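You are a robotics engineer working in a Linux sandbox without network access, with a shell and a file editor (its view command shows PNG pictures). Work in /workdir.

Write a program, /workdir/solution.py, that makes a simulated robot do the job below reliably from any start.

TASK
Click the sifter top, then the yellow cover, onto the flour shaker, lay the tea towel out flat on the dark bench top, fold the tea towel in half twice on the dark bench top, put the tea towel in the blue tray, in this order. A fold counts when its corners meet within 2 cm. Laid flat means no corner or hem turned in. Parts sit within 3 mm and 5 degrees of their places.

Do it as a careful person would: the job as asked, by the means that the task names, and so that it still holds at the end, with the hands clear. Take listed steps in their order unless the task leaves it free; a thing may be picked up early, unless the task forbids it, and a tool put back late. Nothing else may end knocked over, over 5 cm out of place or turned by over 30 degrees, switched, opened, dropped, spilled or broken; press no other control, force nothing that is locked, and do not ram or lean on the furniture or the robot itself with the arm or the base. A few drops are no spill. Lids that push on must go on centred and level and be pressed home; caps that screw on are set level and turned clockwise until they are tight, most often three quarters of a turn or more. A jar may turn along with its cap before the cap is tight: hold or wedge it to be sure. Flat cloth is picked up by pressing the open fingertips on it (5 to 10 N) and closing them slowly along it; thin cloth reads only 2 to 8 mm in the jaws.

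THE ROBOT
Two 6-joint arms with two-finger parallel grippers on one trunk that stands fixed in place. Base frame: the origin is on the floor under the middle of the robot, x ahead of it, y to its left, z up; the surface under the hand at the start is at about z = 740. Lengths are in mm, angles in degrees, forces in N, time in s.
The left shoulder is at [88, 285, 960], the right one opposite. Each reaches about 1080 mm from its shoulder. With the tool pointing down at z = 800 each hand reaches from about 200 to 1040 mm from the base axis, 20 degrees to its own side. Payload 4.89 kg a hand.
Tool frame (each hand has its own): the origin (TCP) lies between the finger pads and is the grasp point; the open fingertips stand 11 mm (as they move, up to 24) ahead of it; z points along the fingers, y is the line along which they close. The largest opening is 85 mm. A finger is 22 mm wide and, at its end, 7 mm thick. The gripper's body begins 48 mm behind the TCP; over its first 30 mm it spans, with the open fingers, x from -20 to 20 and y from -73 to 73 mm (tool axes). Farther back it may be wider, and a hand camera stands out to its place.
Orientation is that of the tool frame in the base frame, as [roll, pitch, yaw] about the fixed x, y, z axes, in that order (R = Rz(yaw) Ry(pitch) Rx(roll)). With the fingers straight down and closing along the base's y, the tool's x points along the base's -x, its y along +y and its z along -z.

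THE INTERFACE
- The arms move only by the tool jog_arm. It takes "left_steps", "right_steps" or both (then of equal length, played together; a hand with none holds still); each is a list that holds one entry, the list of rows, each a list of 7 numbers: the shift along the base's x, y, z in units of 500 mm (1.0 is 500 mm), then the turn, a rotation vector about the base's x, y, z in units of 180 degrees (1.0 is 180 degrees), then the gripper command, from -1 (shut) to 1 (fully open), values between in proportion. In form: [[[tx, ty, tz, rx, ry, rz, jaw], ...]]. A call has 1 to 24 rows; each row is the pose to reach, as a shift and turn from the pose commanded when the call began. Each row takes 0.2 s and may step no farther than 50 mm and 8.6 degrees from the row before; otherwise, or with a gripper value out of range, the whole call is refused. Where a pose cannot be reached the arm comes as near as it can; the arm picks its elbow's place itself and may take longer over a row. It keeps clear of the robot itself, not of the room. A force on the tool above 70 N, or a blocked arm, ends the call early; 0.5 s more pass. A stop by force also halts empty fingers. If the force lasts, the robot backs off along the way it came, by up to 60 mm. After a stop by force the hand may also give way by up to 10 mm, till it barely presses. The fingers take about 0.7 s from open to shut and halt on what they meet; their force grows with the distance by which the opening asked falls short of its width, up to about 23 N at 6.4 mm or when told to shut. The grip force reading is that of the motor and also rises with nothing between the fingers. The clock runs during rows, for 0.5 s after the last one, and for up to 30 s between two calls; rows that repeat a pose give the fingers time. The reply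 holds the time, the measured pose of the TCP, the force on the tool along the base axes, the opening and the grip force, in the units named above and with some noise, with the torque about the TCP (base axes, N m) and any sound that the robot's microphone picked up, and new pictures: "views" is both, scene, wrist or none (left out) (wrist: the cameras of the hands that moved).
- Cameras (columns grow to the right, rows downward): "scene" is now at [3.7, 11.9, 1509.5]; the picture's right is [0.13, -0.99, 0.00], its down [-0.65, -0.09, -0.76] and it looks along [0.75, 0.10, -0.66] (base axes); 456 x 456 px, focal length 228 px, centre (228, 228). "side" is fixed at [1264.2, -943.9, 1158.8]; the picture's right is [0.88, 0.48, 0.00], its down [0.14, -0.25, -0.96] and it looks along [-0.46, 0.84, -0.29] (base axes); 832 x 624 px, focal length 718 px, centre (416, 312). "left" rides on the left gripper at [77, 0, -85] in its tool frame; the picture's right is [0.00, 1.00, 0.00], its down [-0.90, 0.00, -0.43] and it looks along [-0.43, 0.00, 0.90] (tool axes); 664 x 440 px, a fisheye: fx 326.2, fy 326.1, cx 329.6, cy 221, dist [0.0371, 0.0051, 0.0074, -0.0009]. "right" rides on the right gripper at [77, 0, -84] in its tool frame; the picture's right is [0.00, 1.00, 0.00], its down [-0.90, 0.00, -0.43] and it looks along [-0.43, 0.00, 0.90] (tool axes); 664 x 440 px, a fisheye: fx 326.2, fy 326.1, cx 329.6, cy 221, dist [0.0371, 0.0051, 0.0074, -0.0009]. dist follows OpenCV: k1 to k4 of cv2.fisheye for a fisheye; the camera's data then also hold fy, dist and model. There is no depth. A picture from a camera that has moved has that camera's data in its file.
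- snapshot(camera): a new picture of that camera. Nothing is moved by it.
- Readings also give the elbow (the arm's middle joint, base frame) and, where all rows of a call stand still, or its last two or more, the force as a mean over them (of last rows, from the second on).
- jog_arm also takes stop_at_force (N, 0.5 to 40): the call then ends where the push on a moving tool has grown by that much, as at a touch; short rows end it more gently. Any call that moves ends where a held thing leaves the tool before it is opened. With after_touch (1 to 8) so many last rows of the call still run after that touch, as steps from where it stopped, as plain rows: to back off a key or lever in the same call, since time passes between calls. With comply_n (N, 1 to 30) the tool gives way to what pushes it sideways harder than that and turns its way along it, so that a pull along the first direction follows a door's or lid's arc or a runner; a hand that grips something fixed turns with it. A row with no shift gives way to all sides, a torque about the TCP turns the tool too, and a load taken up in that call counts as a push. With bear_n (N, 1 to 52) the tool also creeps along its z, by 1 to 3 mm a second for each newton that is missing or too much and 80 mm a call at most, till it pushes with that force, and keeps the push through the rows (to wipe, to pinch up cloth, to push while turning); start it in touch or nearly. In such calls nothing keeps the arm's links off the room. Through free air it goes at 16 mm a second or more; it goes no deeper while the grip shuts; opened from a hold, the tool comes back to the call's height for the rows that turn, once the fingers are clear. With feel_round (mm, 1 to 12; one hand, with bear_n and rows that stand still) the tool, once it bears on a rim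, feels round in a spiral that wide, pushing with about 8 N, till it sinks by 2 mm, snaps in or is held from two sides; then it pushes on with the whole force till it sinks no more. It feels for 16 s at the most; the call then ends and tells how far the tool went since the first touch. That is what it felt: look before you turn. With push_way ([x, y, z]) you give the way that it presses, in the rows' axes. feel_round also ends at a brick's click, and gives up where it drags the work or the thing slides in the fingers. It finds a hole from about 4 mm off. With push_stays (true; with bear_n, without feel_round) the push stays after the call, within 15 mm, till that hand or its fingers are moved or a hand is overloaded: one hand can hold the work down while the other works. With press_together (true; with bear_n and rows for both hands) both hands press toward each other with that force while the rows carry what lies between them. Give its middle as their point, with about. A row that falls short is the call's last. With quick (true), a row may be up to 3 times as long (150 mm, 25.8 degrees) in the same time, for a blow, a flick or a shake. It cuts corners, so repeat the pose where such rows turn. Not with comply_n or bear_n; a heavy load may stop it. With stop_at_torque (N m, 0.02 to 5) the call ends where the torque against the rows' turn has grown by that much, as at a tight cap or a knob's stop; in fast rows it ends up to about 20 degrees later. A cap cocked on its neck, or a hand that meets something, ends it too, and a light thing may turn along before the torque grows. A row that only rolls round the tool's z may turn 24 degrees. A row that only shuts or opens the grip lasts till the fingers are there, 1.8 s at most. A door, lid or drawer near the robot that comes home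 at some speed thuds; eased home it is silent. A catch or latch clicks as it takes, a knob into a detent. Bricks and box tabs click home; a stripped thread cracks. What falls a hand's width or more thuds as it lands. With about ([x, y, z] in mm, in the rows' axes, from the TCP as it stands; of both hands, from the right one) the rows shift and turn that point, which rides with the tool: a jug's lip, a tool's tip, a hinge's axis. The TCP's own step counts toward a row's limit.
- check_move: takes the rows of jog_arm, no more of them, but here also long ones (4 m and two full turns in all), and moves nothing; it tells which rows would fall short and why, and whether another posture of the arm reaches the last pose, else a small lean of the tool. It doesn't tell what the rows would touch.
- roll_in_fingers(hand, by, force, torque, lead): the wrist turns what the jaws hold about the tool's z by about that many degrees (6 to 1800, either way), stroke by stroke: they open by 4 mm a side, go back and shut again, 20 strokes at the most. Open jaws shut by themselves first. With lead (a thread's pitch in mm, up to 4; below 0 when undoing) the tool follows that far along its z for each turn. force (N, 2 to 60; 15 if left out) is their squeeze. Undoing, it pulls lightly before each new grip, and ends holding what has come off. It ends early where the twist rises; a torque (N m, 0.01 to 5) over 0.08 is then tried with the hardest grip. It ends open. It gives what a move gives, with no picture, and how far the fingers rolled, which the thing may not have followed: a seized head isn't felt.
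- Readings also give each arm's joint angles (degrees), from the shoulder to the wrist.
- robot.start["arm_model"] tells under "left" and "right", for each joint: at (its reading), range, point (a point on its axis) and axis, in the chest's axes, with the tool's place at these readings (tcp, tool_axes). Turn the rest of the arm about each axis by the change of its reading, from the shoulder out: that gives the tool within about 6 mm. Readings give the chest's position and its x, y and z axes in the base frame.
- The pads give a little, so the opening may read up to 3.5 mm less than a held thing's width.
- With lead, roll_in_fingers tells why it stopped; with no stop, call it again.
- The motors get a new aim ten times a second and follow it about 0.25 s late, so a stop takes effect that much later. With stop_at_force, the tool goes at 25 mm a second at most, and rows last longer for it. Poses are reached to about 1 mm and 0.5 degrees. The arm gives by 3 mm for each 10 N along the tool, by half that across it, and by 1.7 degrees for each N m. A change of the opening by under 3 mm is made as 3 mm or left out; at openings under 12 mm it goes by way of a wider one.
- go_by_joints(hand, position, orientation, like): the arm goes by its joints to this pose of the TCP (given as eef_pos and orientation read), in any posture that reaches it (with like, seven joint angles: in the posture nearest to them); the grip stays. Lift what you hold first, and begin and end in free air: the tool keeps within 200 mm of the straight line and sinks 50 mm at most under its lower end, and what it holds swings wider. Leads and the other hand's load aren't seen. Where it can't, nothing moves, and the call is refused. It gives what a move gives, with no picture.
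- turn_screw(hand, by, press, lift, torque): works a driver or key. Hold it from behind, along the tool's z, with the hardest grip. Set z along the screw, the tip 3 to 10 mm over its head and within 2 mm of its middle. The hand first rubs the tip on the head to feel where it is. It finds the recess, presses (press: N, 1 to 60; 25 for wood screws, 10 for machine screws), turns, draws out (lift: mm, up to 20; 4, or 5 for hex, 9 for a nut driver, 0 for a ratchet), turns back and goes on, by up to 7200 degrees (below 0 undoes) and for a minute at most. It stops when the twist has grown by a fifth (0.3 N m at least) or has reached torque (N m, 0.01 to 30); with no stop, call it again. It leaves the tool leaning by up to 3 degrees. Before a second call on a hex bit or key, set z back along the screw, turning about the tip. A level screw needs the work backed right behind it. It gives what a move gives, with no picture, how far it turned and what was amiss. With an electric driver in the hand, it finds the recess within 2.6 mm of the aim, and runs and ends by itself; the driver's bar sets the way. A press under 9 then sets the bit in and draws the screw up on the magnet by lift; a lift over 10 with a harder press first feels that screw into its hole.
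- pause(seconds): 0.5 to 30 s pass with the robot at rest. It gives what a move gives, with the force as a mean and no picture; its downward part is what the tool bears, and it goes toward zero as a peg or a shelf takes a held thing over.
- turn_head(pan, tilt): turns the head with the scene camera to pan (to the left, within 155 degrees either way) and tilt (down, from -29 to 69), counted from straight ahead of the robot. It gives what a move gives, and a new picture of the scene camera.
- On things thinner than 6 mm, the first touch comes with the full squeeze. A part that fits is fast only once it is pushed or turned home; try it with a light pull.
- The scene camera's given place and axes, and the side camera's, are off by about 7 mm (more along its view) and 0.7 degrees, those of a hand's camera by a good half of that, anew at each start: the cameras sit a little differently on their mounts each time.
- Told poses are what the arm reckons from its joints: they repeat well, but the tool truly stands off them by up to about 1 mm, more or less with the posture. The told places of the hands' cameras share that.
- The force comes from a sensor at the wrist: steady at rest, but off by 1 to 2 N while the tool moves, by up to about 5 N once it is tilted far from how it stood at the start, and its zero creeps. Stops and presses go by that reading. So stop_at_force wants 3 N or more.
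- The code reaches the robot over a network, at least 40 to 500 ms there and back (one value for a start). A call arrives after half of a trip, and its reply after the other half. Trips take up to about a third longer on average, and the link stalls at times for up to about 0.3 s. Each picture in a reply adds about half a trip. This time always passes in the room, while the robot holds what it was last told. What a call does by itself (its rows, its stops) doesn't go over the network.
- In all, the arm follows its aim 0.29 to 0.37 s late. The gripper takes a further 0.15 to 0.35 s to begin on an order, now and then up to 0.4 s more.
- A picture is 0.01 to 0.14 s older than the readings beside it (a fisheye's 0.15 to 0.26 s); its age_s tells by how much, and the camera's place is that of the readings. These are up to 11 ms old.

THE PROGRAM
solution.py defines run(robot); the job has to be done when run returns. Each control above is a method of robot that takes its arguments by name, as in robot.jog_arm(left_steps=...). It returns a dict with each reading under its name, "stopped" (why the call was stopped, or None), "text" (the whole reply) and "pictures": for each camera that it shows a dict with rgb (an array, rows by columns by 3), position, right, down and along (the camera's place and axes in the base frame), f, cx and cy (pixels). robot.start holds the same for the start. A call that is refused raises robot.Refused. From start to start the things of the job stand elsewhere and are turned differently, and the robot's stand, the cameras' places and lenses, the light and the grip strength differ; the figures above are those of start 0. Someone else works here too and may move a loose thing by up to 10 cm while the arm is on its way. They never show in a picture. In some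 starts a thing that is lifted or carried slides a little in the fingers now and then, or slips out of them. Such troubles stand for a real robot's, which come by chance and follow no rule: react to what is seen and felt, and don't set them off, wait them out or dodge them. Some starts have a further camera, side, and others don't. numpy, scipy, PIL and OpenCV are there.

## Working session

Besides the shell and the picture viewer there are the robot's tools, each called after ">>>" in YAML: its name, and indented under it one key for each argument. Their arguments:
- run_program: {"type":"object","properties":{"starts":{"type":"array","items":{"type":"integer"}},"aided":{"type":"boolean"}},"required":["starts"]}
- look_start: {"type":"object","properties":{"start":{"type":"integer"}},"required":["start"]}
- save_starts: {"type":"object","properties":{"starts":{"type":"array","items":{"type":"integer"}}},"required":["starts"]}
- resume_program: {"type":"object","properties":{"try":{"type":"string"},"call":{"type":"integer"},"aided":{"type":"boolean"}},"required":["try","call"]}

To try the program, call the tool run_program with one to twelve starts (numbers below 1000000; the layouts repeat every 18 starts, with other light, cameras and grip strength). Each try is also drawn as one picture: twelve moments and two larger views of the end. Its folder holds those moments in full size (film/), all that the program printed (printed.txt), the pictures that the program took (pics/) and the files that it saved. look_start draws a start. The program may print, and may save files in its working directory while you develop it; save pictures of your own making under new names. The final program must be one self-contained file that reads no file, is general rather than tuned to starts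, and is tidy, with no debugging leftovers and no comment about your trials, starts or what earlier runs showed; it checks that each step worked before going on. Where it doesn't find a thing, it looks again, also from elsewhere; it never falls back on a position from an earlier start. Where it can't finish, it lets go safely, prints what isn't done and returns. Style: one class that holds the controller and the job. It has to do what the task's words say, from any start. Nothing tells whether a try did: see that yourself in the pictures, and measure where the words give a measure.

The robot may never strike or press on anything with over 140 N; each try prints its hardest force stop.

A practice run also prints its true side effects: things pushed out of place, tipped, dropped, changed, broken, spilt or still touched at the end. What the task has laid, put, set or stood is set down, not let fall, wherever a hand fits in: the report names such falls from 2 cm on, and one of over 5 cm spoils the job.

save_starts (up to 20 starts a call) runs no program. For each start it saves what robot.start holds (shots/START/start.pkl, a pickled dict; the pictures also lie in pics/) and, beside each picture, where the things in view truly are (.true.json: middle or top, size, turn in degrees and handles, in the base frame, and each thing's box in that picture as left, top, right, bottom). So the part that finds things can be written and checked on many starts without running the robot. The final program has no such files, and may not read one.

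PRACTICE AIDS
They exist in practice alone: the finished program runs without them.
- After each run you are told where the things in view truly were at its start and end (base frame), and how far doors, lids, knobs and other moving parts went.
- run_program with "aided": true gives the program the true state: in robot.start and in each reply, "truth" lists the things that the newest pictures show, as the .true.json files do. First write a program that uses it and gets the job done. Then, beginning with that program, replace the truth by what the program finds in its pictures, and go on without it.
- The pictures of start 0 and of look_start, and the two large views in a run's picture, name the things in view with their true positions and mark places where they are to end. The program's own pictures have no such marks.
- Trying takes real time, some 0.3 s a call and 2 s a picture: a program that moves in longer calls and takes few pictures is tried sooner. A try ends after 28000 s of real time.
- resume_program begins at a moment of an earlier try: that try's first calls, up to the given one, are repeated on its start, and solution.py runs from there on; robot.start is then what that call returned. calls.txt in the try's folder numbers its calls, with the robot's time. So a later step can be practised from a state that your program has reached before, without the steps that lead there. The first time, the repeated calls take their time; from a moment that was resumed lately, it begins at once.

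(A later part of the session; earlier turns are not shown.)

View /workdir/tmp/a.png

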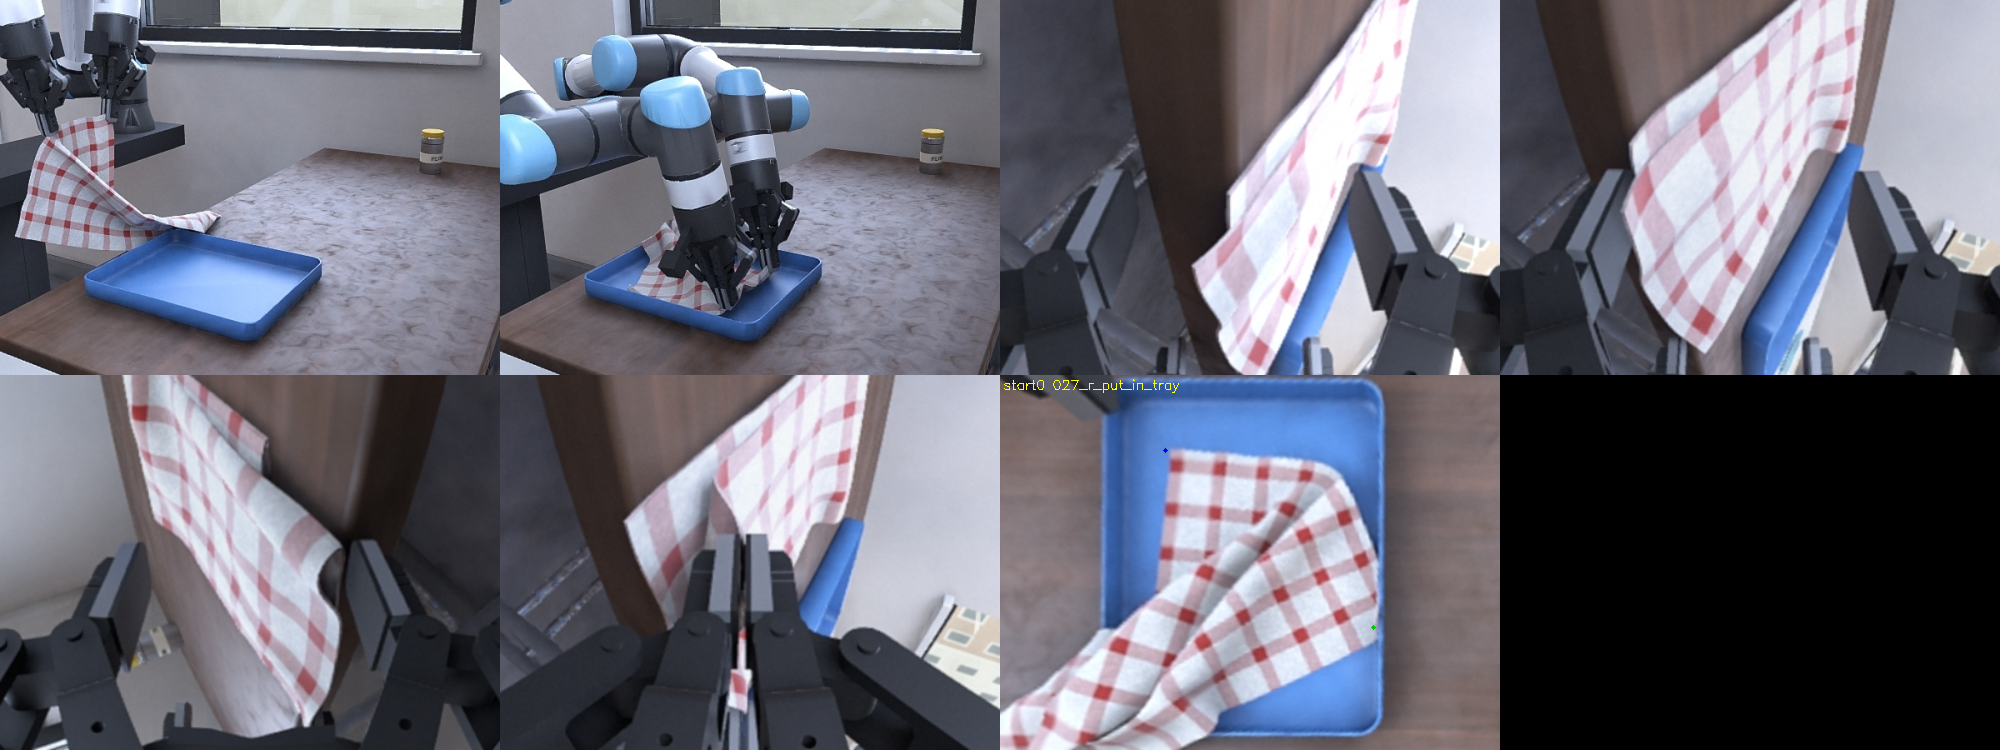

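```bash
cd /workdir/dev; wc -l p*.py devwrap.py r*.py; cat p0_head.py p1_motion.py
```

```text
  238 p0_head.py
  141 p1_motion.py
  147 p2_vision.py
  176 p3_lids.py
  295 p4_towel.py
   18 pv.py
   68 devwrap.py
    8 r0.py
    9 r1.py
   16 r2.py
   48 r3.py
   48 r4.py
   10 r5.py
   20 r6.py
    8 raw.py
   18 reach1.py
 1268 total
"""Cap the flour shaker, then lay out, fold and put away the tea towel.

Lengths are in mm, angles in degrees, forces in N, all in the robot's base frame.
"""
import itertools

import cv2
import numpy as np
from scipy.optimize import least_squares
from scipy.spatial.transform import Rotation

LEFT, RIGHT = HANDS = ("left", "right")
SIDE = {LEFT: 1, RIGHT: -1}
UP = np.array([0.0, 0.0, 1.0])
OPEN = 85.0                 # widest opening of the jaws
REACH_OF_TIPS = 24.0        # shut fingertips ahead of the TCP
BENCH_Z = 740.0
SILL_Z = 1045.0             # top of the window sill along the bench's left end
TRAY_HEIGHT = 30.0

# Round parts: size, and the brightness profile (radius, weight) across the edge of the top face.
PARTS = {
    "shaker": dict(height=88.0, radius=27.5, edge=((23.0, -0.5), (24.8, 1.0), (26.8, -0.5))),
    "sifter": dict(height=22.0, radius=30.0, edge=((21.3, 0.5), (23.2, -1.0), (25.2, 0.5))),
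    "cover": dict(height=14.0, radius=27.5, edge=((26.0, 1.0), (28.4, -1.0))),
}
SEATED_TOP = {"sifter": 102.0, "cover": 108.0}  # height of the shaker with this lid clicked on
TOWEL_SHORT, TOWEL_LONG = 318.0, 425.0
SPLAY = 20.0                # how far hands that work close together lean apart


def heading(degrees):
    """Level unit vector that points so many degrees to the left of straight ahead."""
    return np.array([np.cos(np.radians(degrees)), np.sin(np.radians(degrees)), 0.0])


def bearing(vector):
    return float(np.degrees(np.arctan2(vector[1], vector[0])))


def unit(vector):
    return np.asarray(vector, float) / max(np.linalg.norm(vector), 1e-9)


def at(point, height):
    """The point so high over the bench."""
    return np.array([point[0], point[1], BENCH_Z + height])


def fingers_down(yaw=0.0, lean=0.0, toward=None):
    """Tool pointing down, its camera looking along `yaw`, its tips leaning `toward` a bearing."""
    axis = np.cross(heading(yaw if toward is None else toward), UP)
    return Rotation.from_rotvec(np.radians(lean) * axis) * Rotation.from_euler("xyz", [180, 0, 180 + yaw], degrees=True)


def tip_reach(opening):
    """The fingertips swing back as the jaws open."""
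    return REACH_OF_TIPS - 0.9 * (57.0 - np.sqrt(57.0 ** 2 - (opening / 2 - 4.6) ** 2))


def hand_spheres(opening):
    """Fingers, knuckles, body, camera and plug of a hand as rows of x, y, z, radius in tool axes."""
    pairs = [(opening / 2 + 4, tip_reach(opening) - 10, 12), (opening / 2 + 10, -20, 18), (50, -62, 24)]
    return np.array([(0, side * y, z, r) for y, z, r in pairs for side in (-1, 1)]
                    + [(0, 0, -90, 42), (0, 0, -140, 45), (84, 0, -90, 24), (-52, 0, -105, 28)])


def camera_axes(picture):
    return np.array([picture["right"], picture["down"], picture["along"]], float)


def fisheye_gain(picture, angle):
    return 1 + sum(k * angle ** (2 * n + 2) for n, k in enumerate(picture["dist"]))


def to_pixels(picture, points):
    """Where points show in a hand camera's picture."""
    local = (np.asarray(points) - picture["position"]) @ camera_axes(picture).T
    radius = np.maximum(np.hypot(local[..., 0], local[..., 1]), 1e-6)
    angle = np.arctan2(radius, local[..., 2])
    scale = angle * fisheye_gain(picture, angle) / radius
    return np.stack([picture["cx"] + picture["f"] * scale * local[..., 0],
                     picture["cy"] + picture["fy"] * scale * local[..., 1]], -1)


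def to_plane(picture, pixels, z):
    """Where the rays through pixels of a hand camera meet the level plane at z."""
    offset = (pixels - [picture["cx"], picture["cy"]]) / [picture["f"], picture["fy"]]
    radius = angle = np.maximum(np.linalg.norm(offset, axis=1), 1e-9)
    for _ in range(6):
        angle = radius / fisheye_gain(picture, angle)
    rays = np.c_[offset * (np.sin(angle) / radius)[:, None], np.cos(angle)] @ camera_axes(picture)
    return picture["position"] + rays * ((z - picture["position"][2]) / rays[:, 2:])


def remounted(picture, error):
    """The picture with its camera shifted (mm) and turned (mrad) in its own axes."""
    axes = camera_axes(picture)
    right, down, along = Rotation.from_rotvec(error[3:] / 1000).as_matrix() @ axes
    return dict(picture, position=picture["position"] + error[:3] @ axes, right=right, down=down, along=along)


def clear_of_fingers(picture, position, rotation, opening, loaded=False):
    """Mask of the pixels that show the room, not the hand, its load or the lens's dark corners."""
    rows, columns = picture["rgb"].shape[:2]
    clear = cv2.circle(np.zeros((rows, columns), np.uint8), (columns // 2, rows // 2), 350, 1, -1)
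    clear[:2] = clear[-55:] = clear[:, :3] = clear[:, -3:] = 0
    half, tip = opening / 2, tip_reach(opening) + 3
    profile = [(half - 3, tip), (half + 13, tip), (half + 36, -24), (80, -52), (10, -52), (half - 5, -25)]
    shapes = [[(x, side * y, z) for x in (-14, 14) for y, z in profile] for side in (-1, 1)]
    if loaded:
        shapes.append([(x, y, z) for x in (-33, 33) for y in (-half, half) for z in (tip + 6, -8)])
    for shape in shapes:
        pixels = to_pixels(picture, position + rotation.apply(shape))
        cv2.fillConvexPoly(clear, cv2.convexHull(pixels.astype(np.int32)), 0)
    return clear


def plan_view(picture, box, height=0.0, step=1.0):
    """Log colours of the plane so high over the bench (rows along x, columns along y), and where it is in view."""
    x, y = np.meshgrid(np.arange(box[0], box[1], step), np.arange(box[2], box[3], step), indexing="ij")
    pixels = to_pixels(picture, np.stack([x, y, np.full_like(x, BENCH_Z + height)], -1)).astype(np.float32)
    u, v = pixels[..., 0], pixels[..., 1]
    colours = cv2.remap(np.log(picture["rgb"].astype(np.float32) + 5), u, v, cv2.INTER_LINEAR)
    return colours, cv2.remap(picture["clear"], u, v, cv2.INTER_NEAREST) > 0


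def disc(radius):
    return cv2.getStructuringElement(cv2.MORPH_ELLIPSE, (2 * int(radius) + 1,) * 2)


def disc_mean(image, radius):
    kernel = disc(radius).astype(np.float32)
    return cv2.filter2D(image.astype(np.float32), -1, kernel / kernel.sum())


def outlines(mask):
    """Outer contours of a plan view's mask as arrays of row, column; the largest first."""
    found = cv2.findContours(mask.astype(np.uint8), cv2.RETR_EXTERNAL, cv2.CHAIN_APPROX_NONE)[0]
    return [c[:, 0, ::-1].astype(np.float32) for c in sorted(found, key=cv2.contourArea, reverse=True)]


def tip_of(outline, outward):
    """The outline's point farthest along a direction, and the directions of the two edges that leave it."""
    index = (outline @ outward[:2]).argmax()
    ring = np.roll(outline, -index, axis=0) - outline[index]
    return outline[index], *(unit(way[(np.linalg.norm(way, axis=1) > 45).argmax()]) for way in (ring, ring[::-1]))


def spot_on_cloth(outline, corner, along, inward, margin=15.0):
    """The place nearest to a corner, a finger's width inside its hem, that has cloth all round it."""
    contour = outline.astype(np.float32)
    spots = [(a + abs(25 - b) / 2, corner + a * along + b * inward) for a in range(18, 90, 4) for b in range(1, 50, 4)]
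    return min(spots, key=lambda spot: spot[0] + 10 * max(0, margin - cv2.pointPolygonTest(contour, spot[1], True)))[1]


def quadrangle(outline):
    """Corners of the four straight sides that fit an outline, anticlockwise from near right, and its largest misfit."""
    box = cv2.boxPoints(cv2.minAreaRect(outline.astype(np.float32))).astype(float)
    middle = box.mean(0)
    box = box[np.argsort([bearing(corner - middle) for corner in box])]
    normals, offsets = [], []
    for start, end in zip(box, np.roll(box, -1, axis=0)):
        along, inward = unit(end - start), middle - (start + end) / 2
        share = (outline - start) @ along / np.linalg.norm(end - start)
        side = outline[(np.abs(share - 0.5) < 0.4) & ((outline - start) @ inward < 0.6 * inward @ inward)]
        dx, dy, x, y = cv2.fitLine(side.astype(np.float32), cv2.DIST_HUBER, 0, 0.01, 0.01).ravel() \
            if len(side) > 10 else (*along, *start)
        normals.append([-dy, dx])
        offsets.append(dx * y - dy * x)
    corners = np.array([np.linalg.lstsq([normals[i - 1], normals[i]], [offsets[i - 1], offsets[i]], rcond=None)[0]
                        for i in range(4)])
    border = np.linspace(corners, np.roll(corners, -1, axis=0), 30).reshape(-1, 2)
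    return corners, np.linalg.norm(border[:, None] - outline, axis=2).min(1).max()


def side_lengths(corners):
    """Of the right, far, left and near side."""
    return np.linalg.norm(np.roll(corners, -1, axis=0) - corners, axis=1)


def times_folded(corners, misfit):
    """0 for a towel that lies flat, 1 or 2 for one neatly folded so often, else None."""
    deep, wide = side_lengths(corners).reshape(2, 2).T
    sizes = ((TOWEL_SHORT, TOWEL_LONG, 12, 12), (TOWEL_SHORT / 2, TOWEL_LONG, 16, 16), (TOWEL_LONG / 2, TOWEL_SHORT / 2, 25, 25))
    for folds, (depth, width, slack, most_misfit) in enumerate(sizes):
        if max(*abs(deep - depth), *abs(wide - width)) < slack and misfit < most_misfit:
            return folds
    return None


def weave_slant(picture, start, end, inward):
    """By how many degrees the checks just inside a line run askew to it."""
    along = np.linspace(start, end, int(np.linalg.norm(end - start) / 1.5))
    points = along[len(along) // 8:-len(along) // 8, None] + np.arange(8, 60, 1.5)[:, None] * inward
    pixels = to_pixels(picture, np.insert(points, 2, BENCH_Z + 3, axis=-1)).astype(np.float32)
    colours = cv2.remap(np.log(picture["rgb"].astype(np.float32) + 5), pixels[..., 0], pixels[..., 1], cv2.INTER_LINEAR)
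    down, right = np.gradient(cv2.GaussianBlur(colours[..., 0] - colours[..., 1], (0, 0), 1.2))
    slope = (down + 1j * right)[3:-3, 3:-3]
    turns = [np.angle((part ** 4 / (np.abs(part) ** 3 + 1e-9)).sum(), deg=True) / 4 for part in np.array_split(slope, 3)]
    return 0.6 * np.abs(turns).mean() + 0.4 * np.ptp(turns)


def long_hems(picture, outline):
    """Long hems that lie on top and run across the bench, each as (flaw, right end, left end, way into the cloth)."""
    hull = cv2.approxPolyDP(cv2.convexHull(outline.astype(np.float32)), 5, True)[:, 0].astype(float)
    hems = []
    for right, left in itertools.permutations(hull, 2):
        length, along = np.linalg.norm(left - right), unit(left - right)
        inward = np.array([along[1], -along[0]])
        inward *= np.sign(inward @ (outline.mean(0) - right))
        depths = (outline - right) @ inward
        if TOWEL_LONG - 85 < length < TOWEL_LONG + 20 and along[1] > 0.55 and depths.max() > 215 and depths.min() > -135:
            slant = weave_slant(picture, right, left, inward)
            if slant < 11:
                hems.append((slant + abs(length - TOWEL_LONG) / 12, right, left, inward))
    return hems


class Job:
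    """The controller and the job. A step that goes wrong raises RuntimeError and is tried afresh."""

    def __init__(self, robot):
        self.robot = robot
        self.now = robot.start
        self.model = robot.start["arm_model"]
        self.aim = {hand: self.pose(hand) for hand in HANDS}
        self.jaw = {hand: OPEN for hand in HANDS}
        self.held = {}                                  # hand -> least opening while it has its load
        self.mount_error = {hand: np.zeros(6) for hand in HANDS}
        self.front = self.left_end = None               # the bench's edges
        self.tray = None                                # corners of the tray's rim
        self.places = {}                                # part -> where it was last seen
        self.lids_on = []
        self.snaps = 0                                  # how many the microphone has picked up
        self.in_hand = None                             # the part that the left hand took last
        self.shaker_home = None                         # set while the shaker stands aside

    # ---------------------------------------------------------------- motion

    def pose(self, hand):
        return (np.array(self.now[hand + "_eef_pos"], float),
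                Rotation.from_euler("xyz", self.now[hand + "_orientation"], degrees=True))

    def opening(self, hand):
        return self.now[hand + "_gripper_width"]

    def play(self, rows, **options):
        """Run rows of (position, rotation, opening) for each hand; True unless the robot stopped early."""
        count = max(map(len, rows.values()))
        for first in range(0, count, 24):
            chunk = {hand: [way[min(i, len(way) - 1)] for i in range(first, min(first + 24, count))]
                     for hand, way in rows.items()}
            steps = {}
            for hand, way in chunk.items():
                origin, turn = self.aim[hand]
                steps[hand + "_steps"] = [[[*map(float, (p - origin) / 500),
                                            *map(float, (r * turn.inv()).as_rotvec() / np.pi),
                                            float(np.clip(2 * jaw / OPEN - 1, -1, 1))] for p, r, jaw in way]]
            self.now = self.robot.jog_arm(**steps, **options)
            stopped = self.now["stopped"]
            self.snaps += any(line.startswith("heard") and "snap" in line for line in self.now["text"].splitlines())
            for hand, way in chunk.items():
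                position, rotation, self.jaw[hand] = way[-1]
                true_position, true_rotation = self.pose(hand)
                arrived = (np.linalg.norm(true_position - position) < 8
                           and (true_rotation * rotation.inv()).magnitude() < 0.06)
                keep = arrived and not stopped and "bear_n" not in options
                self.aim[hand] = (position, rotation) if keep else (true_position, true_rotation)
            for hand, least in list(self.held.items()):
                if self.opening(hand) < least:
                    del self.held[hand]
                    raise RuntimeError(f"the {hand} hand lost its load")
            if stopped:
                if "stop_at_force" not in options:
                    raise RuntimeError(stopped)
                return False
        return True

    def move(self, ways, step=45.0, rest=0, **options):
        """Lead each hand through its waypoints (position, rotation, opening); what is left out stays."""
        ways = {hand: way if isinstance(way, list) else [way] for hand, way in ways.items()}
        last = {hand: (*self.aim[hand], self.jaw[hand]) for hand in ways}
        rows = {hand: [] for hand in ways}
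        for index in range(max(map(len, ways.values()))):
            goal, count = {}, 1
            for hand, way in ways.items():
                given = (*way[min(index, len(way) - 1)], None, None)
                position, rotation, jaw = (old if new is None else new for old, new in zip(last[hand], given))
                goal[hand] = (np.asarray(position, float), rotation, jaw)
                count = max(count, np.linalg.norm(position - last[hand][0]) / step,
                            np.degrees((rotation * last[hand][1].inv()).magnitude()) / 8.3)
            count = int(np.ceil(count))
            for hand in ways:
                (p0, r0, _), (p1, r1, jaw) = last[hand], goal[hand]
                turn = (r1 * r0.inv()).as_rotvec()
                rows[hand] += [(p0 + (p1 - p0) * i / count, Rotation.from_rotvec(turn * i / count) * r0, jaw)
                               for i in range(1, count + 1)]
            last = goal
        finished = self.play({hand: way + way[-1:] * rest for hand, way in rows.items()}, **options)
        if finished and rest and not options:
            self.aim.update({hand: self.pose(hand) for hand in ways})
        return finished

    def travel(self, goals, height=0.0, rest=1):
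        """Go to the goals by way of at least this height over the bench."""
        ways = {}
        for hand, (position, rotation, *jaw) in goals.items():
            here = self.aim[hand][0]
            ways[hand] = [(at(here, max(height, here[2] - BENCH_Z)),),
                          (at(position, max(height, position[2] - BENCH_Z)), rotation, *jaw), (position,)]
        self.move(ways, rest=rest)

    def set_jaws(self, openings, **options):
        """Step each hand's jaws through the openings and wait until they stand still."""
        self.play({hand: [(*self.aim[hand], jaw) for jaw in steps] for hand, steps in openings.items()}, **options)
        for _ in range(4):
            moving = [hand for hand in openings if self.opening(hand) > self.jaw[hand] + 4
                      and self.now[hand + "_grasp_force"] < 12 or self.opening(hand) < self.jaw[hand] - 6]
            if not moving:
                break
            self.play({hand: [(*self.aim[hand], self.jaw[hand])] for hand in moving})

    def let_go(self, openings):
        for hand in openings:
            self.held.pop(hand, None)
        self.set_jaws({hand: [jaw] for hand, jaw in openings.items()})

    def joints_for(self, hand, position, rotation):
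        """Places of the arm's joints with the tool at this pose, or None if it is out of easy reach."""
        model = self.model[hand]
        limits = np.array(model["range"], float).T + [[8], [-8]]
        limits[:, 2] = 0
        chest = np.array(self.robot.start["chest position"])
        angles = np.array(model["at"], float)
        for _ in range(30):
            turn, shift, points, axes = np.eye(3), np.zeros(3), [], []
            for point, axis, change in zip(model["point"], model["axis"], np.radians(angles - model["at"])):
                points.append(turn @ point + shift)
                axes.append(turn @ axis)
                swing = cv2.Rodrigues(axes[-1] * change)[0]
                turn, shift = swing @ turn, swing @ (shift - points[-1]) + points[-1]
            tcp, tool = turn @ model["tcp"] + shift, turn @ np.transpose(model["tool_axes"])
            miss = np.r_[position - chest - tcp, 300 * Rotation.from_matrix(rotation.as_matrix() @ tool.T).as_rotvec()]
            if np.linalg.norm(miss) < 1:
                return np.array(points) + chest
            jacobian = np.vstack([np.cross(axes, tcp - np.array(points)).T, 300 * np.transpose(axes)])
            change = np.degrees(jacobian.T @ np.linalg.solve(jacobian @ jacobian.T + 25 * np.eye(6), miss))
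            angles = np.clip(angles + change * min(1, 25 / np.abs(change).max()), *limits)
        return None

    def reaches(self, hand, position, rotation):
        """Whether the arm gets there with its elbow and wrist clear of the window sill."""
        joints = self.joints_for(hand, position, rotation)
        return joints is not None and all(y < self.left_end - 76 or z > SILL_Z + 70 for _, y, z in joints[3:])

    def leaning_to_reach(self, hand, position, yaw, least=0.0, toward=None, ahead=0.0, splay=0.0):
        """The most upright tool that gets a point so far ahead of its TCP there; it leans outward by default."""
        if toward is None:
            toward = bearing(position - self.model[hand]["point"][0])
        for lean in np.arange(least, 69, 4):
            rotation = fingers_down(yaw, lean, toward) * Rotation.from_euler("y", -splay, degrees=True)
            tcp = position - rotation.apply([0, 0, ahead])
            if self.reaches(hand, tcp, rotation) and self.reaches(hand, at(tcp, max(tcp[2] - BENCH_Z, 110) + 20), rotation):
                return rotation
        raise RuntimeError(f"{np.round(position)} is out of the {hand} hand's reach")

    def clearance(self, position, rotation, opening, ignore=()):
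        """Least gap between the hand at this pose and the round parts."""
        spheres = hand_spheres(opening)
        centres = position + rotation.apply(spheres[:, :3])
        gaps = [100.0]
        for name, place in self.places.items():
            if name not in ignore:
                beside = np.linalg.norm(centres[:, :2] - place[:2], axis=1) - 30
                above = centres[:, 2] - BENCH_Z - self.height_of(name)
                gaps.append((np.hypot(np.maximum(beside, 0), np.maximum(above, 0)) - spheres[:, 3]).min())
        return min(gaps)
```

```bash
cd /workdir/dev; cat p4_towel.py
```

```text
    # ---------------------------------------------------------------- handling cloth

    def towel_side(self):
        """Where the right side of the spread towel is to lie: clear of the tray and within both arms' reach."""
        return max(self.tray[:, 1].max() + 28, -70.0)

    def left_rest(self):
        return at((self.front + 120, self.towel_side() + 500), 300), fingers_down(-30), OPEN

    def look_at_towel(self, height=1.0):
        """A picture from above through the left hand's camera, and the towel's outline in it."""
        self.move({RIGHT: self.right_rest()})
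        for dx, dy in ((0, 0), (60, 150), (-40, -120), (100, 0)):
            goal = at((self.front + 190 + dx, self.towel_side() + 250 + dy), 400)
            self.travel({LEFT: (goal, self.leaning_to_reach(LEFT, goal, 0), OPEN)}, 130)
            picture = self.picture(LEFT)
            outline = self.find_towel(picture, height)
            if outline is not None:
                return picture, outline
        raise RuntimeError("the towel is not to be seen")

    def tips(self, hand):
        return self.aim[hand][0] + self.aim[hand][1].apply([0, 0, REACH_OF_TIPS])

    def tips_at(self, hand, point, yaw, least=0.0, toward=None, splay=0.0):
        """Pose of the hand, as upright as its reach allows, with the shut fingertips at a point."""
        rotation = self.leaning_to_reach(hand, point, yaw, least, toward, REACH_OF_TIPS, splay)
        return point - rotation.apply([0, 0, REACH_OF_TIPS]), rotation

    def touch_down(self, goals, force):
        """Bring the fingertips to poses just over the cloth and let them bear on it."""
        self.travel({hand: (position + 35 * UP, *rest) for hand, (position, *rest) in goals.items()}, 110, rest=0)
        self.move({hand: (goal[0],) for hand, goal in goals.items()}, step=25, rest=1)
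        self.move({hand: (None,) for hand in goals}, rest=3, bear_n=force)

    def pinching_pose(self, hand, point, ridge, width):
        """Both fingertips level at a point, closing across the ridge or, if that is out of reach, another way."""
        middle = -60 if hand == LEFT else 60
        for turn, lean in itertools.product((0, 20, -20, 90, 45, -45), (0, 6, -6, 12, -12, 18, -18, 25, -25, 32, -32, 38, -38)):
            rotation = fingers_down(middle + (bearing(ridge) + turn - middle + 90) % 180 - 90, lean)
            position = point + 11 * abs(np.sin(np.radians(lean))) * UP - rotation.apply([0, 0, tip_reach(width)])
            if all(self.reaches(hand, position + lift * UP, rotation) for lift in (0, 95)):
                return position, rotation, width
        raise RuntimeError(f"the towel is out of the {hand} hand's reach")

    def pinch(self, goals, shift=(0, 0, 0)):
        """Press each hand's open fingertips on the cloth at (position, rotation, opening) and close them along it."""
        self.touch_down(goals, 7)
        # A hair's shift in each row keeps the fingers closing steadily instead of halting at every step.
        self.play({hand: [(self.aim[hand][0] + share * np.array(shift) + [0.2 * (i % 2), 0, 0], rotation, width * (1 - share))
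                          for i, share in enumerate(np.minimum(np.arange(1, 9) / 6, 1), 1)]
                   for hand, (_, rotation, width) in goals.items()}, bear_n=7)
        self.move({hand: [(self.aim[hand][0] + lift * UP,) for lift in (0.5, 1, 2, 4, 7)] for hand in goals})
        self.grip(list(goals))
        self.move({hand: (self.aim[hand][0] + 10 * UP,) for hand in goals}, step=8)

    def grip(self, hands):
        """Shut the jaws firmly on cloth. Having halted on a fold that then gave way, they need a fresh order."""
        if any(self.jaw[hand] for hand in hands):
            self.set_jaws({hand: [0] for hand in hands})
        for _ in range(2):
            slack = [hand for hand in hands if self.now[hand + "_grasp_force"] < 14]
            if slack:
                self.note("slack", *[(self.opening(h) * 10, self.now[h + "_grasp_force"]) for h in slack])
                self.set_jaws({hand: [3.3, 0, 0] for hand in slack})
        self.note("pinch", *[(self.opening(h) * 10, self.now[h + "_grasp_force"]) for h in hands])
        self.held.update({hand: 0.6 for hand in hands if self.opening(hand) > 0.9})
        if not all(hand in self.held for hand in hands):
            raise RuntimeError("the jaws caught no cloth")

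    def pinch_at(self, spots, ridge, width):
        self.pinch({hand: self.pinching_pose(hand, at(spot, 8), ridge, width) for hand, spot in spots.items()})

    def pinch_tip(self, hand, outline, outward):
        """Pinch the end of the cloth that sticks out: a pointed one across, a flat corner along a hem."""
        tip, *edges = tip_of(outline, outward)
        if edges[0] @ edges[1] > 0.45:
            return self.pinch_at({hand: tip + 30 * unit(sum(edges))}, sum(edges), 32.0)
        along, other = sorted(edges, key=lambda edge: edge @ outward[:2])
        inward = unit(other - (other @ along) * along)
        self.pinch_at({hand: spot_on_cloth(outline, tip, along, inward)}, along, 40.0)

    def lead(self, sides, path, step=30.0, rest=0):
        """Lead the fingertips, closing along x, through (x, height, least lean), each hand at its own y."""
        yaws = {hand: 90 if self.aim[hand][1].apply([1, 0, 0])[1] < 0 else -90 for hand in sides}
        splay = 0 if not 0 < np.ptp(list(sides.values())) < 200 else SPLAY if yaws[LEFT] > 0 else 12
        self.move({hand: [self.tips_at(hand, at((x, y), height), yaws[hand], lean, 0, -SIDE[hand] * splay * np.sign(yaws[hand]))
                          for x, height, lean in path] for hand, y in sides.items()}, step=step, rest=rest)

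    def hang(self, sides, x, length, lean=0):
        """Lift the cloth clear of the bench and let it come to rest hanging at x."""
        self.move({hand: (at(self.aim[hand][0], max(self.aim[hand][0][2] - BENCH_Z, 100)),) for hand in sides})
        self.lead(sides, [((x + self.aim[RIGHT][0][0]) / 2, length + 35, lean), (x, length + 35, lean)], rest=4)
        self.shot("hang")

    def lay_down(self, sides, length, end, drag, lean=40):
        """Lay the held cloth down toward the robot, so that its free end trails flat behind the fingertips."""
        self.hang(sides, end + length + drag, length, 15)
        self.lead(sides, [(end + length + drag - 10, length + 5, 20), (end + 40, 40, lean), (end, 12, lean)], step=22)
        self.shot("down")

    def lay_away(self, sides, length, end, floor=0.0, lean=0):
        """Draw the held cloth in over the bench's edge, which turns out its hanging corners, and lay it down."""
        self.hang(sides, self.front - 30, length)
        self.lead(sides, [(self.front - 30, length - 80, 0), (self.front + 0.45 * length, 0.3 * length + 20 + 4 * floor, 0),
                          (end - 30, 40 + floor, 0.7 * lean), (end, 12 + floor, lean)], step=25)
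        self.shot("away")

    def release(self, hands, back=30.0):
        """Open the jaws, draw them off the cloth and rise."""
        self.let_go({hand: 30 for hand in hands})
        self.move({hand: [(self.aim[hand][0] + [-back, 0, height],) for height in (15, 100)] for hand in hands})

    # ---------------------------------------------------------------- spreading the towel

    def trail(self):
        """Let the towel hang from the left hand and draw it out in a line; gives its outline and direction."""
        side = self.towel_side()
        top, end = at((self.front + 230, side + 10), 550), at((self.front + 45, self.left_end - 165), 36)
        rise = at(0.5 * (self.aim[LEFT][0] + top), 480)
        hanging = self.leaning_to_reach(LEFT, top, -70, least=30)
        self.move({LEFT: [(at(self.aim[LEFT][0], 200),), (rise, hanging), (top,)]}, rest=3)
        self.move({LEFT: [(at(0.25 * top + 0.75 * end, 120), fingers_down(-75)), (end,)]}, step=35)
        view = at((self.front + 150, side + 130), 290)
        self.move({RIGHT: (view, self.leaning_to_reach(RIGHT, view, 10))}, rest=1)
        outline = self.find_towel(self.picture(RIGHT), 5.0)
        if outline is None:
            raise RuntimeError("the trailed towel is not to be seen")
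        return outline, unit((top - end)[:2])

    def shake_out(self, outline):
        """The lowest point of a hanging towel is a corner. Held by two such, it drapes with a long hem on top."""
        middle, shoulder = outline.mean(0), self.model[LEFT]["point"][0][:2]
        outward = unit(max(outline, key=lambda point: np.linalg.norm(point - middle) + 0.3 * point[1]
                           - 3 * max(0, np.linalg.norm(point - shoulder) - 880)) - middle)
        for least in (440, 425, 0):
            self.pinch_tip(LEFT, outline, outward)
            outline, outward = self.trail()
            length = np.linalg.norm(tip_of(outline, outward)[0] - self.aim[LEFT][0][:2])
            self.note("trail", length)
            if length > least:
                break
            self.move({RIGHT: self.right_rest()})
            self.release([LEFT], 0)
        self.pinch_tip(RIGHT, outline, outward)
        span = max(np.linalg.norm((self.aim[LEFT][0] - self.aim[RIGHT][0])[:2]), 260)
        side = self.towel_side() + 30
        self.lay_down({RIGHT: side, LEFT: side + span}, 280, self.front + 40, 70, lean=15)
        self.release(HANDS, 0)

    def lay_by_hem(self, outline, right, left, inward):
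        """Take the towel by the ends of a long hem and lay it out afresh, the same face up."""
        along = unit(left - right)
        spots = {RIGHT: spot_on_cloth(outline, right, along, inward), LEFT: spot_on_cloth(outline, left, -along, inward)}
        self.pinch_at(spots, along, 44.0)
        span = np.linalg.norm(spots[LEFT] - spots[RIGHT]) + np.clip(TOWEL_LONG - 3 - np.linalg.norm(left - right), -5, 8)
        middle = self.towel_side() + TOWEL_LONG / 2
        sides = {RIGHT: middle - span / 2, LEFT: middle + span / 2}
        if inward[0] > 0:
            self.lay_down(sides, 285, self.front + 5, 90, lean=25)
            self.release(HANDS, 20)
        else:
            self.lay_away(sides, 285, self.front + 375, lean=28)
            self.release(HANDS, -15)
            self.draw_flat(-1)

    def draw_flat(self, way):
        """Slide the towel by its far (+1) or near (-1) corners to its place; that draws the other hem out flat."""
        _, outline = self.look_at_towel()
        corners, _ = quadrangle(outline)
        right, left = corners[[1, 2] if way > 0 else [0, 3]]
        self.note("laid", np.linalg.norm(left - right))
        if abs(np.linalg.norm(left - right) - TOWEL_LONG) > 25:
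            return
        edge = self.front + 20 + (TOWEL_SHORT if way > 0 else 0)
        goals, shifts = {}, {}
        for hand, corner, sign in ((RIGHT, right, 1), (LEFT, left, -1)):
            start = spot_on_cloth(outline, corner, np.array([0, sign]), np.array([-way, 0]), 22)
            shifts[hand] = np.array([edge - corner[0], -2 * sign, 0])
            farthest = at(start, 8) + shifts[hand] * (way > 0)
            rotation = self.tips_at(hand, farthest, 90 * sign)[1]
            goals[hand] = (at(start, 8) - rotation.apply([0, 0, REACH_OF_TIPS]), rotation, 0)
        self.touch_down(goals, 6)
        self.move({hand: (self.aim[hand][0] + shifts[hand],) for hand in HANDS}, step=12)
        self.move({hand: (self.aim[hand][0] + 60 * UP,) for hand in HANDS})

    # ---------------------------------------------------------------- folding the towel

    def fold_once(self, corners):
        """Lift the towel by both ends of its long middle line and lay it down doubled."""
        right, left = corners[:2].mean(0), corners[2:].mean(0)
        along, span = unit(left - right), np.linalg.norm(left - right) - 36
        self.pinch_at({RIGHT: right + 18 * along, LEFT: left - 18 * along}, along, 44.0)
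        middle = self.towel_side() + TOWEL_LONG / 2
        self.lay_down({RIGHT: middle - span / 2, LEFT: middle + span / 2}, 140, self.front + 90, 70)
        self.release(HANDS)

    def pinch_line(self, right, left, width, shift=(0, 0, 0)):
        """Pinch both ends of a short line with hands that lean apart; gives the distance between them."""
        yaw, goals = bearing(left - right), {}
        for hand, spot in ((RIGHT, right), (LEFT, left)):
            rotation = fingers_down(yaw, -SIDE[hand] * SPLAY)
            goals[hand] = (at(spot, 12) - rotation.apply([0, 0, tip_reach(width)]), rotation, width)
        self.pinch(goals, shift)
        return np.linalg.norm((self.tips(LEFT) - self.tips(RIGHT))[:2])

    def fold_again(self, corners):
        """Lift the strip by both ends of its short middle line, swing it round and lay it down doubled."""
        near, far = corners[[0, 3]].mean(0), corners[1:3].mean(0)
        middle, across = (near + far) / 2, unit(far - near)
        span = self.pinch_line(near + 12 * across, far - 12 * across, 48.0)
        stages = [(110, bearing(across))] + [(235, yaw) for yaw in np.linspace(bearing(across), 90, 9)]
        self.move({hand: [self.tips_at(hand, at(middle, height) + side * span / 2 * heading(yaw), yaw, splay=-side * SPLAY)
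                          for height, yaw in stages] for hand, side in SIDE.items()}, step=25)
        self.lay_away({hand: self.towel_side() + 120 + side * span / 2 for hand, side in SIDE.items()}, 205, self.front + 225, lean=15)
        self.release(HANDS, 0)

    def take_open_end(self, corners):
        """Slide the folded towel's open end out over the bench's edge and take all its layers by their faces."""
        x, y = corners[[0, 3]].mean(0)
        self.touch_down({RIGHT: (at((x + 85, y), 14 + tip_reach(70)), fingers_down(), 70)}, 4)
        self.move({RIGHT: [(self.aim[RIGHT][0] + [self.front - 40 - x, 0, lift],) for lift in (0, 0, 70)]}, step=8)
        sides = {RIGHT: corners[0, 1] + 15, LEFT: corners[3, 1] - 17}
        ways = {}
        for hand, y in sides.items():
            rotation = fingers_down(-90 * SIDE[hand], 62, 0) * Rotation.from_euler("y", -12, degrees=True)
            lower_tip = rotation.apply([0, -34 * SIDE[hand], tip_reach(68)])
            ways[hand] = [(at((self.front + dx, y), height) - lower_tip, rotation, 68)
                          for dx, height in ((-50, 10), (-35, -30), (-7, -33), (-7, -23), (-16, -3), (-8, 2))]
        self.travel({hand: way[0] for hand, way in ways.items()}, 110, rest=0)
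        self.move({hand: way[1:3] for hand, way in ways.items()}, step=15, rest=1)
        self.picture(LEFT)
        self.move({hand: way[3:] for hand, way in ways.items()}, step=8, rest=1)
        self.picture(LEFT); self.picture(RIGHT)
        self.grip(HANDS)
        self.picture(LEFT)
        return sides

    def put_in_tray(self, corners):
        """Carry the folded towel by its open end and draw it in over the tray's rim."""
        if not self.find_tray(self.picture(RIGHT)):
            self.search_tray()
        sides = self.take_open_end(corners)
        self.lead(sides, [(self.front + 25, 75, 55), (self.front + 80, 160, 28), (self.front + 120, 245, 0)], step=22)
        x, y = self.tray.mean(0)
        sides = {hand: y + side * np.ptp(list(sides.values())) / 2 for hand, side in SIDE.items()}
        self.lead(sides, [(self.front + 50, 250, 0)], step=25)
        self.lay_away(sides, 195, x + 80, floor=5.0, lean=6)
        self.release(HANDS, -25)
        self.move({LEFT: self.left_rest(), RIGHT: self.right_rest()}, rest=1)
        corners, misfit = quadrangle(self.find_towel(self.picture(RIGHT), 10.0))
        self.note("tray", corners, side_lengths(corners), misfit)

    def hands_off(self):
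        """Lay down on the bench whatever cloth is still held, and take the hands away."""
        if self.held:
            lowest = self.towel_side() + 70
            shift = max(0, lowest - min(self.aim[hand][0][1] for hand in self.held))
            self.lead({hand: self.aim[hand][0][1] + shift for hand in self.held}, [(self.front + 150, 25, 0)])
        self.let_go({hand: 40 for hand in HANDS})
        self.move({hand: (at(self.aim[hand][0], max(150, self.aim[hand][0][2] - BENCH_Z)),) for hand in HANDS})

    def do_towel(self):
        """Look at the towel, and take the step that its shape calls for, until it lies folded in the tray."""
        folds, lays, way = None, 0, 0
        for _ in range(30):
            try:
                picture, outline = self.look_at_towel(1.0 + 2.5 * (folds or 0))
                corners, misfit = quadrangle(outline)
                shape = times_folded(corners, misfit)
                self.note("look", str(shape), side_lengths(corners), misfit)
                folds = shape if shape == 0 or folds is not None and shape in (folds, folds + 1) else None
                hems = long_hems(picture, outline)
                if folds == 0:
                    self.checkpoint("flat")
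                    self.fold_once(corners)
                elif folds == 1:
                    self.checkpoint("f1")
                    self.fold_again(corners)
                elif folds == 2:
                    self.checkpoint("f2")
                    return self.put_in_tray(corners)
                elif hems and lays < 5:
                    flaw, *hem = min(hems, key=lambda hem: hem[0] + 3 * way * np.sign(hem[3][0]))
                    lays, way = lays + 1, np.sign(hem[2][0])
                    self.note("hem", flaw, way)
                    self.lay_by_hem(outline, *hem)
                else:
                    lays, way = 0, 0
                    self.shake_out(outline)
            except RuntimeError as trouble:
                self.note(str(trouble))
                self.hands_off()
```

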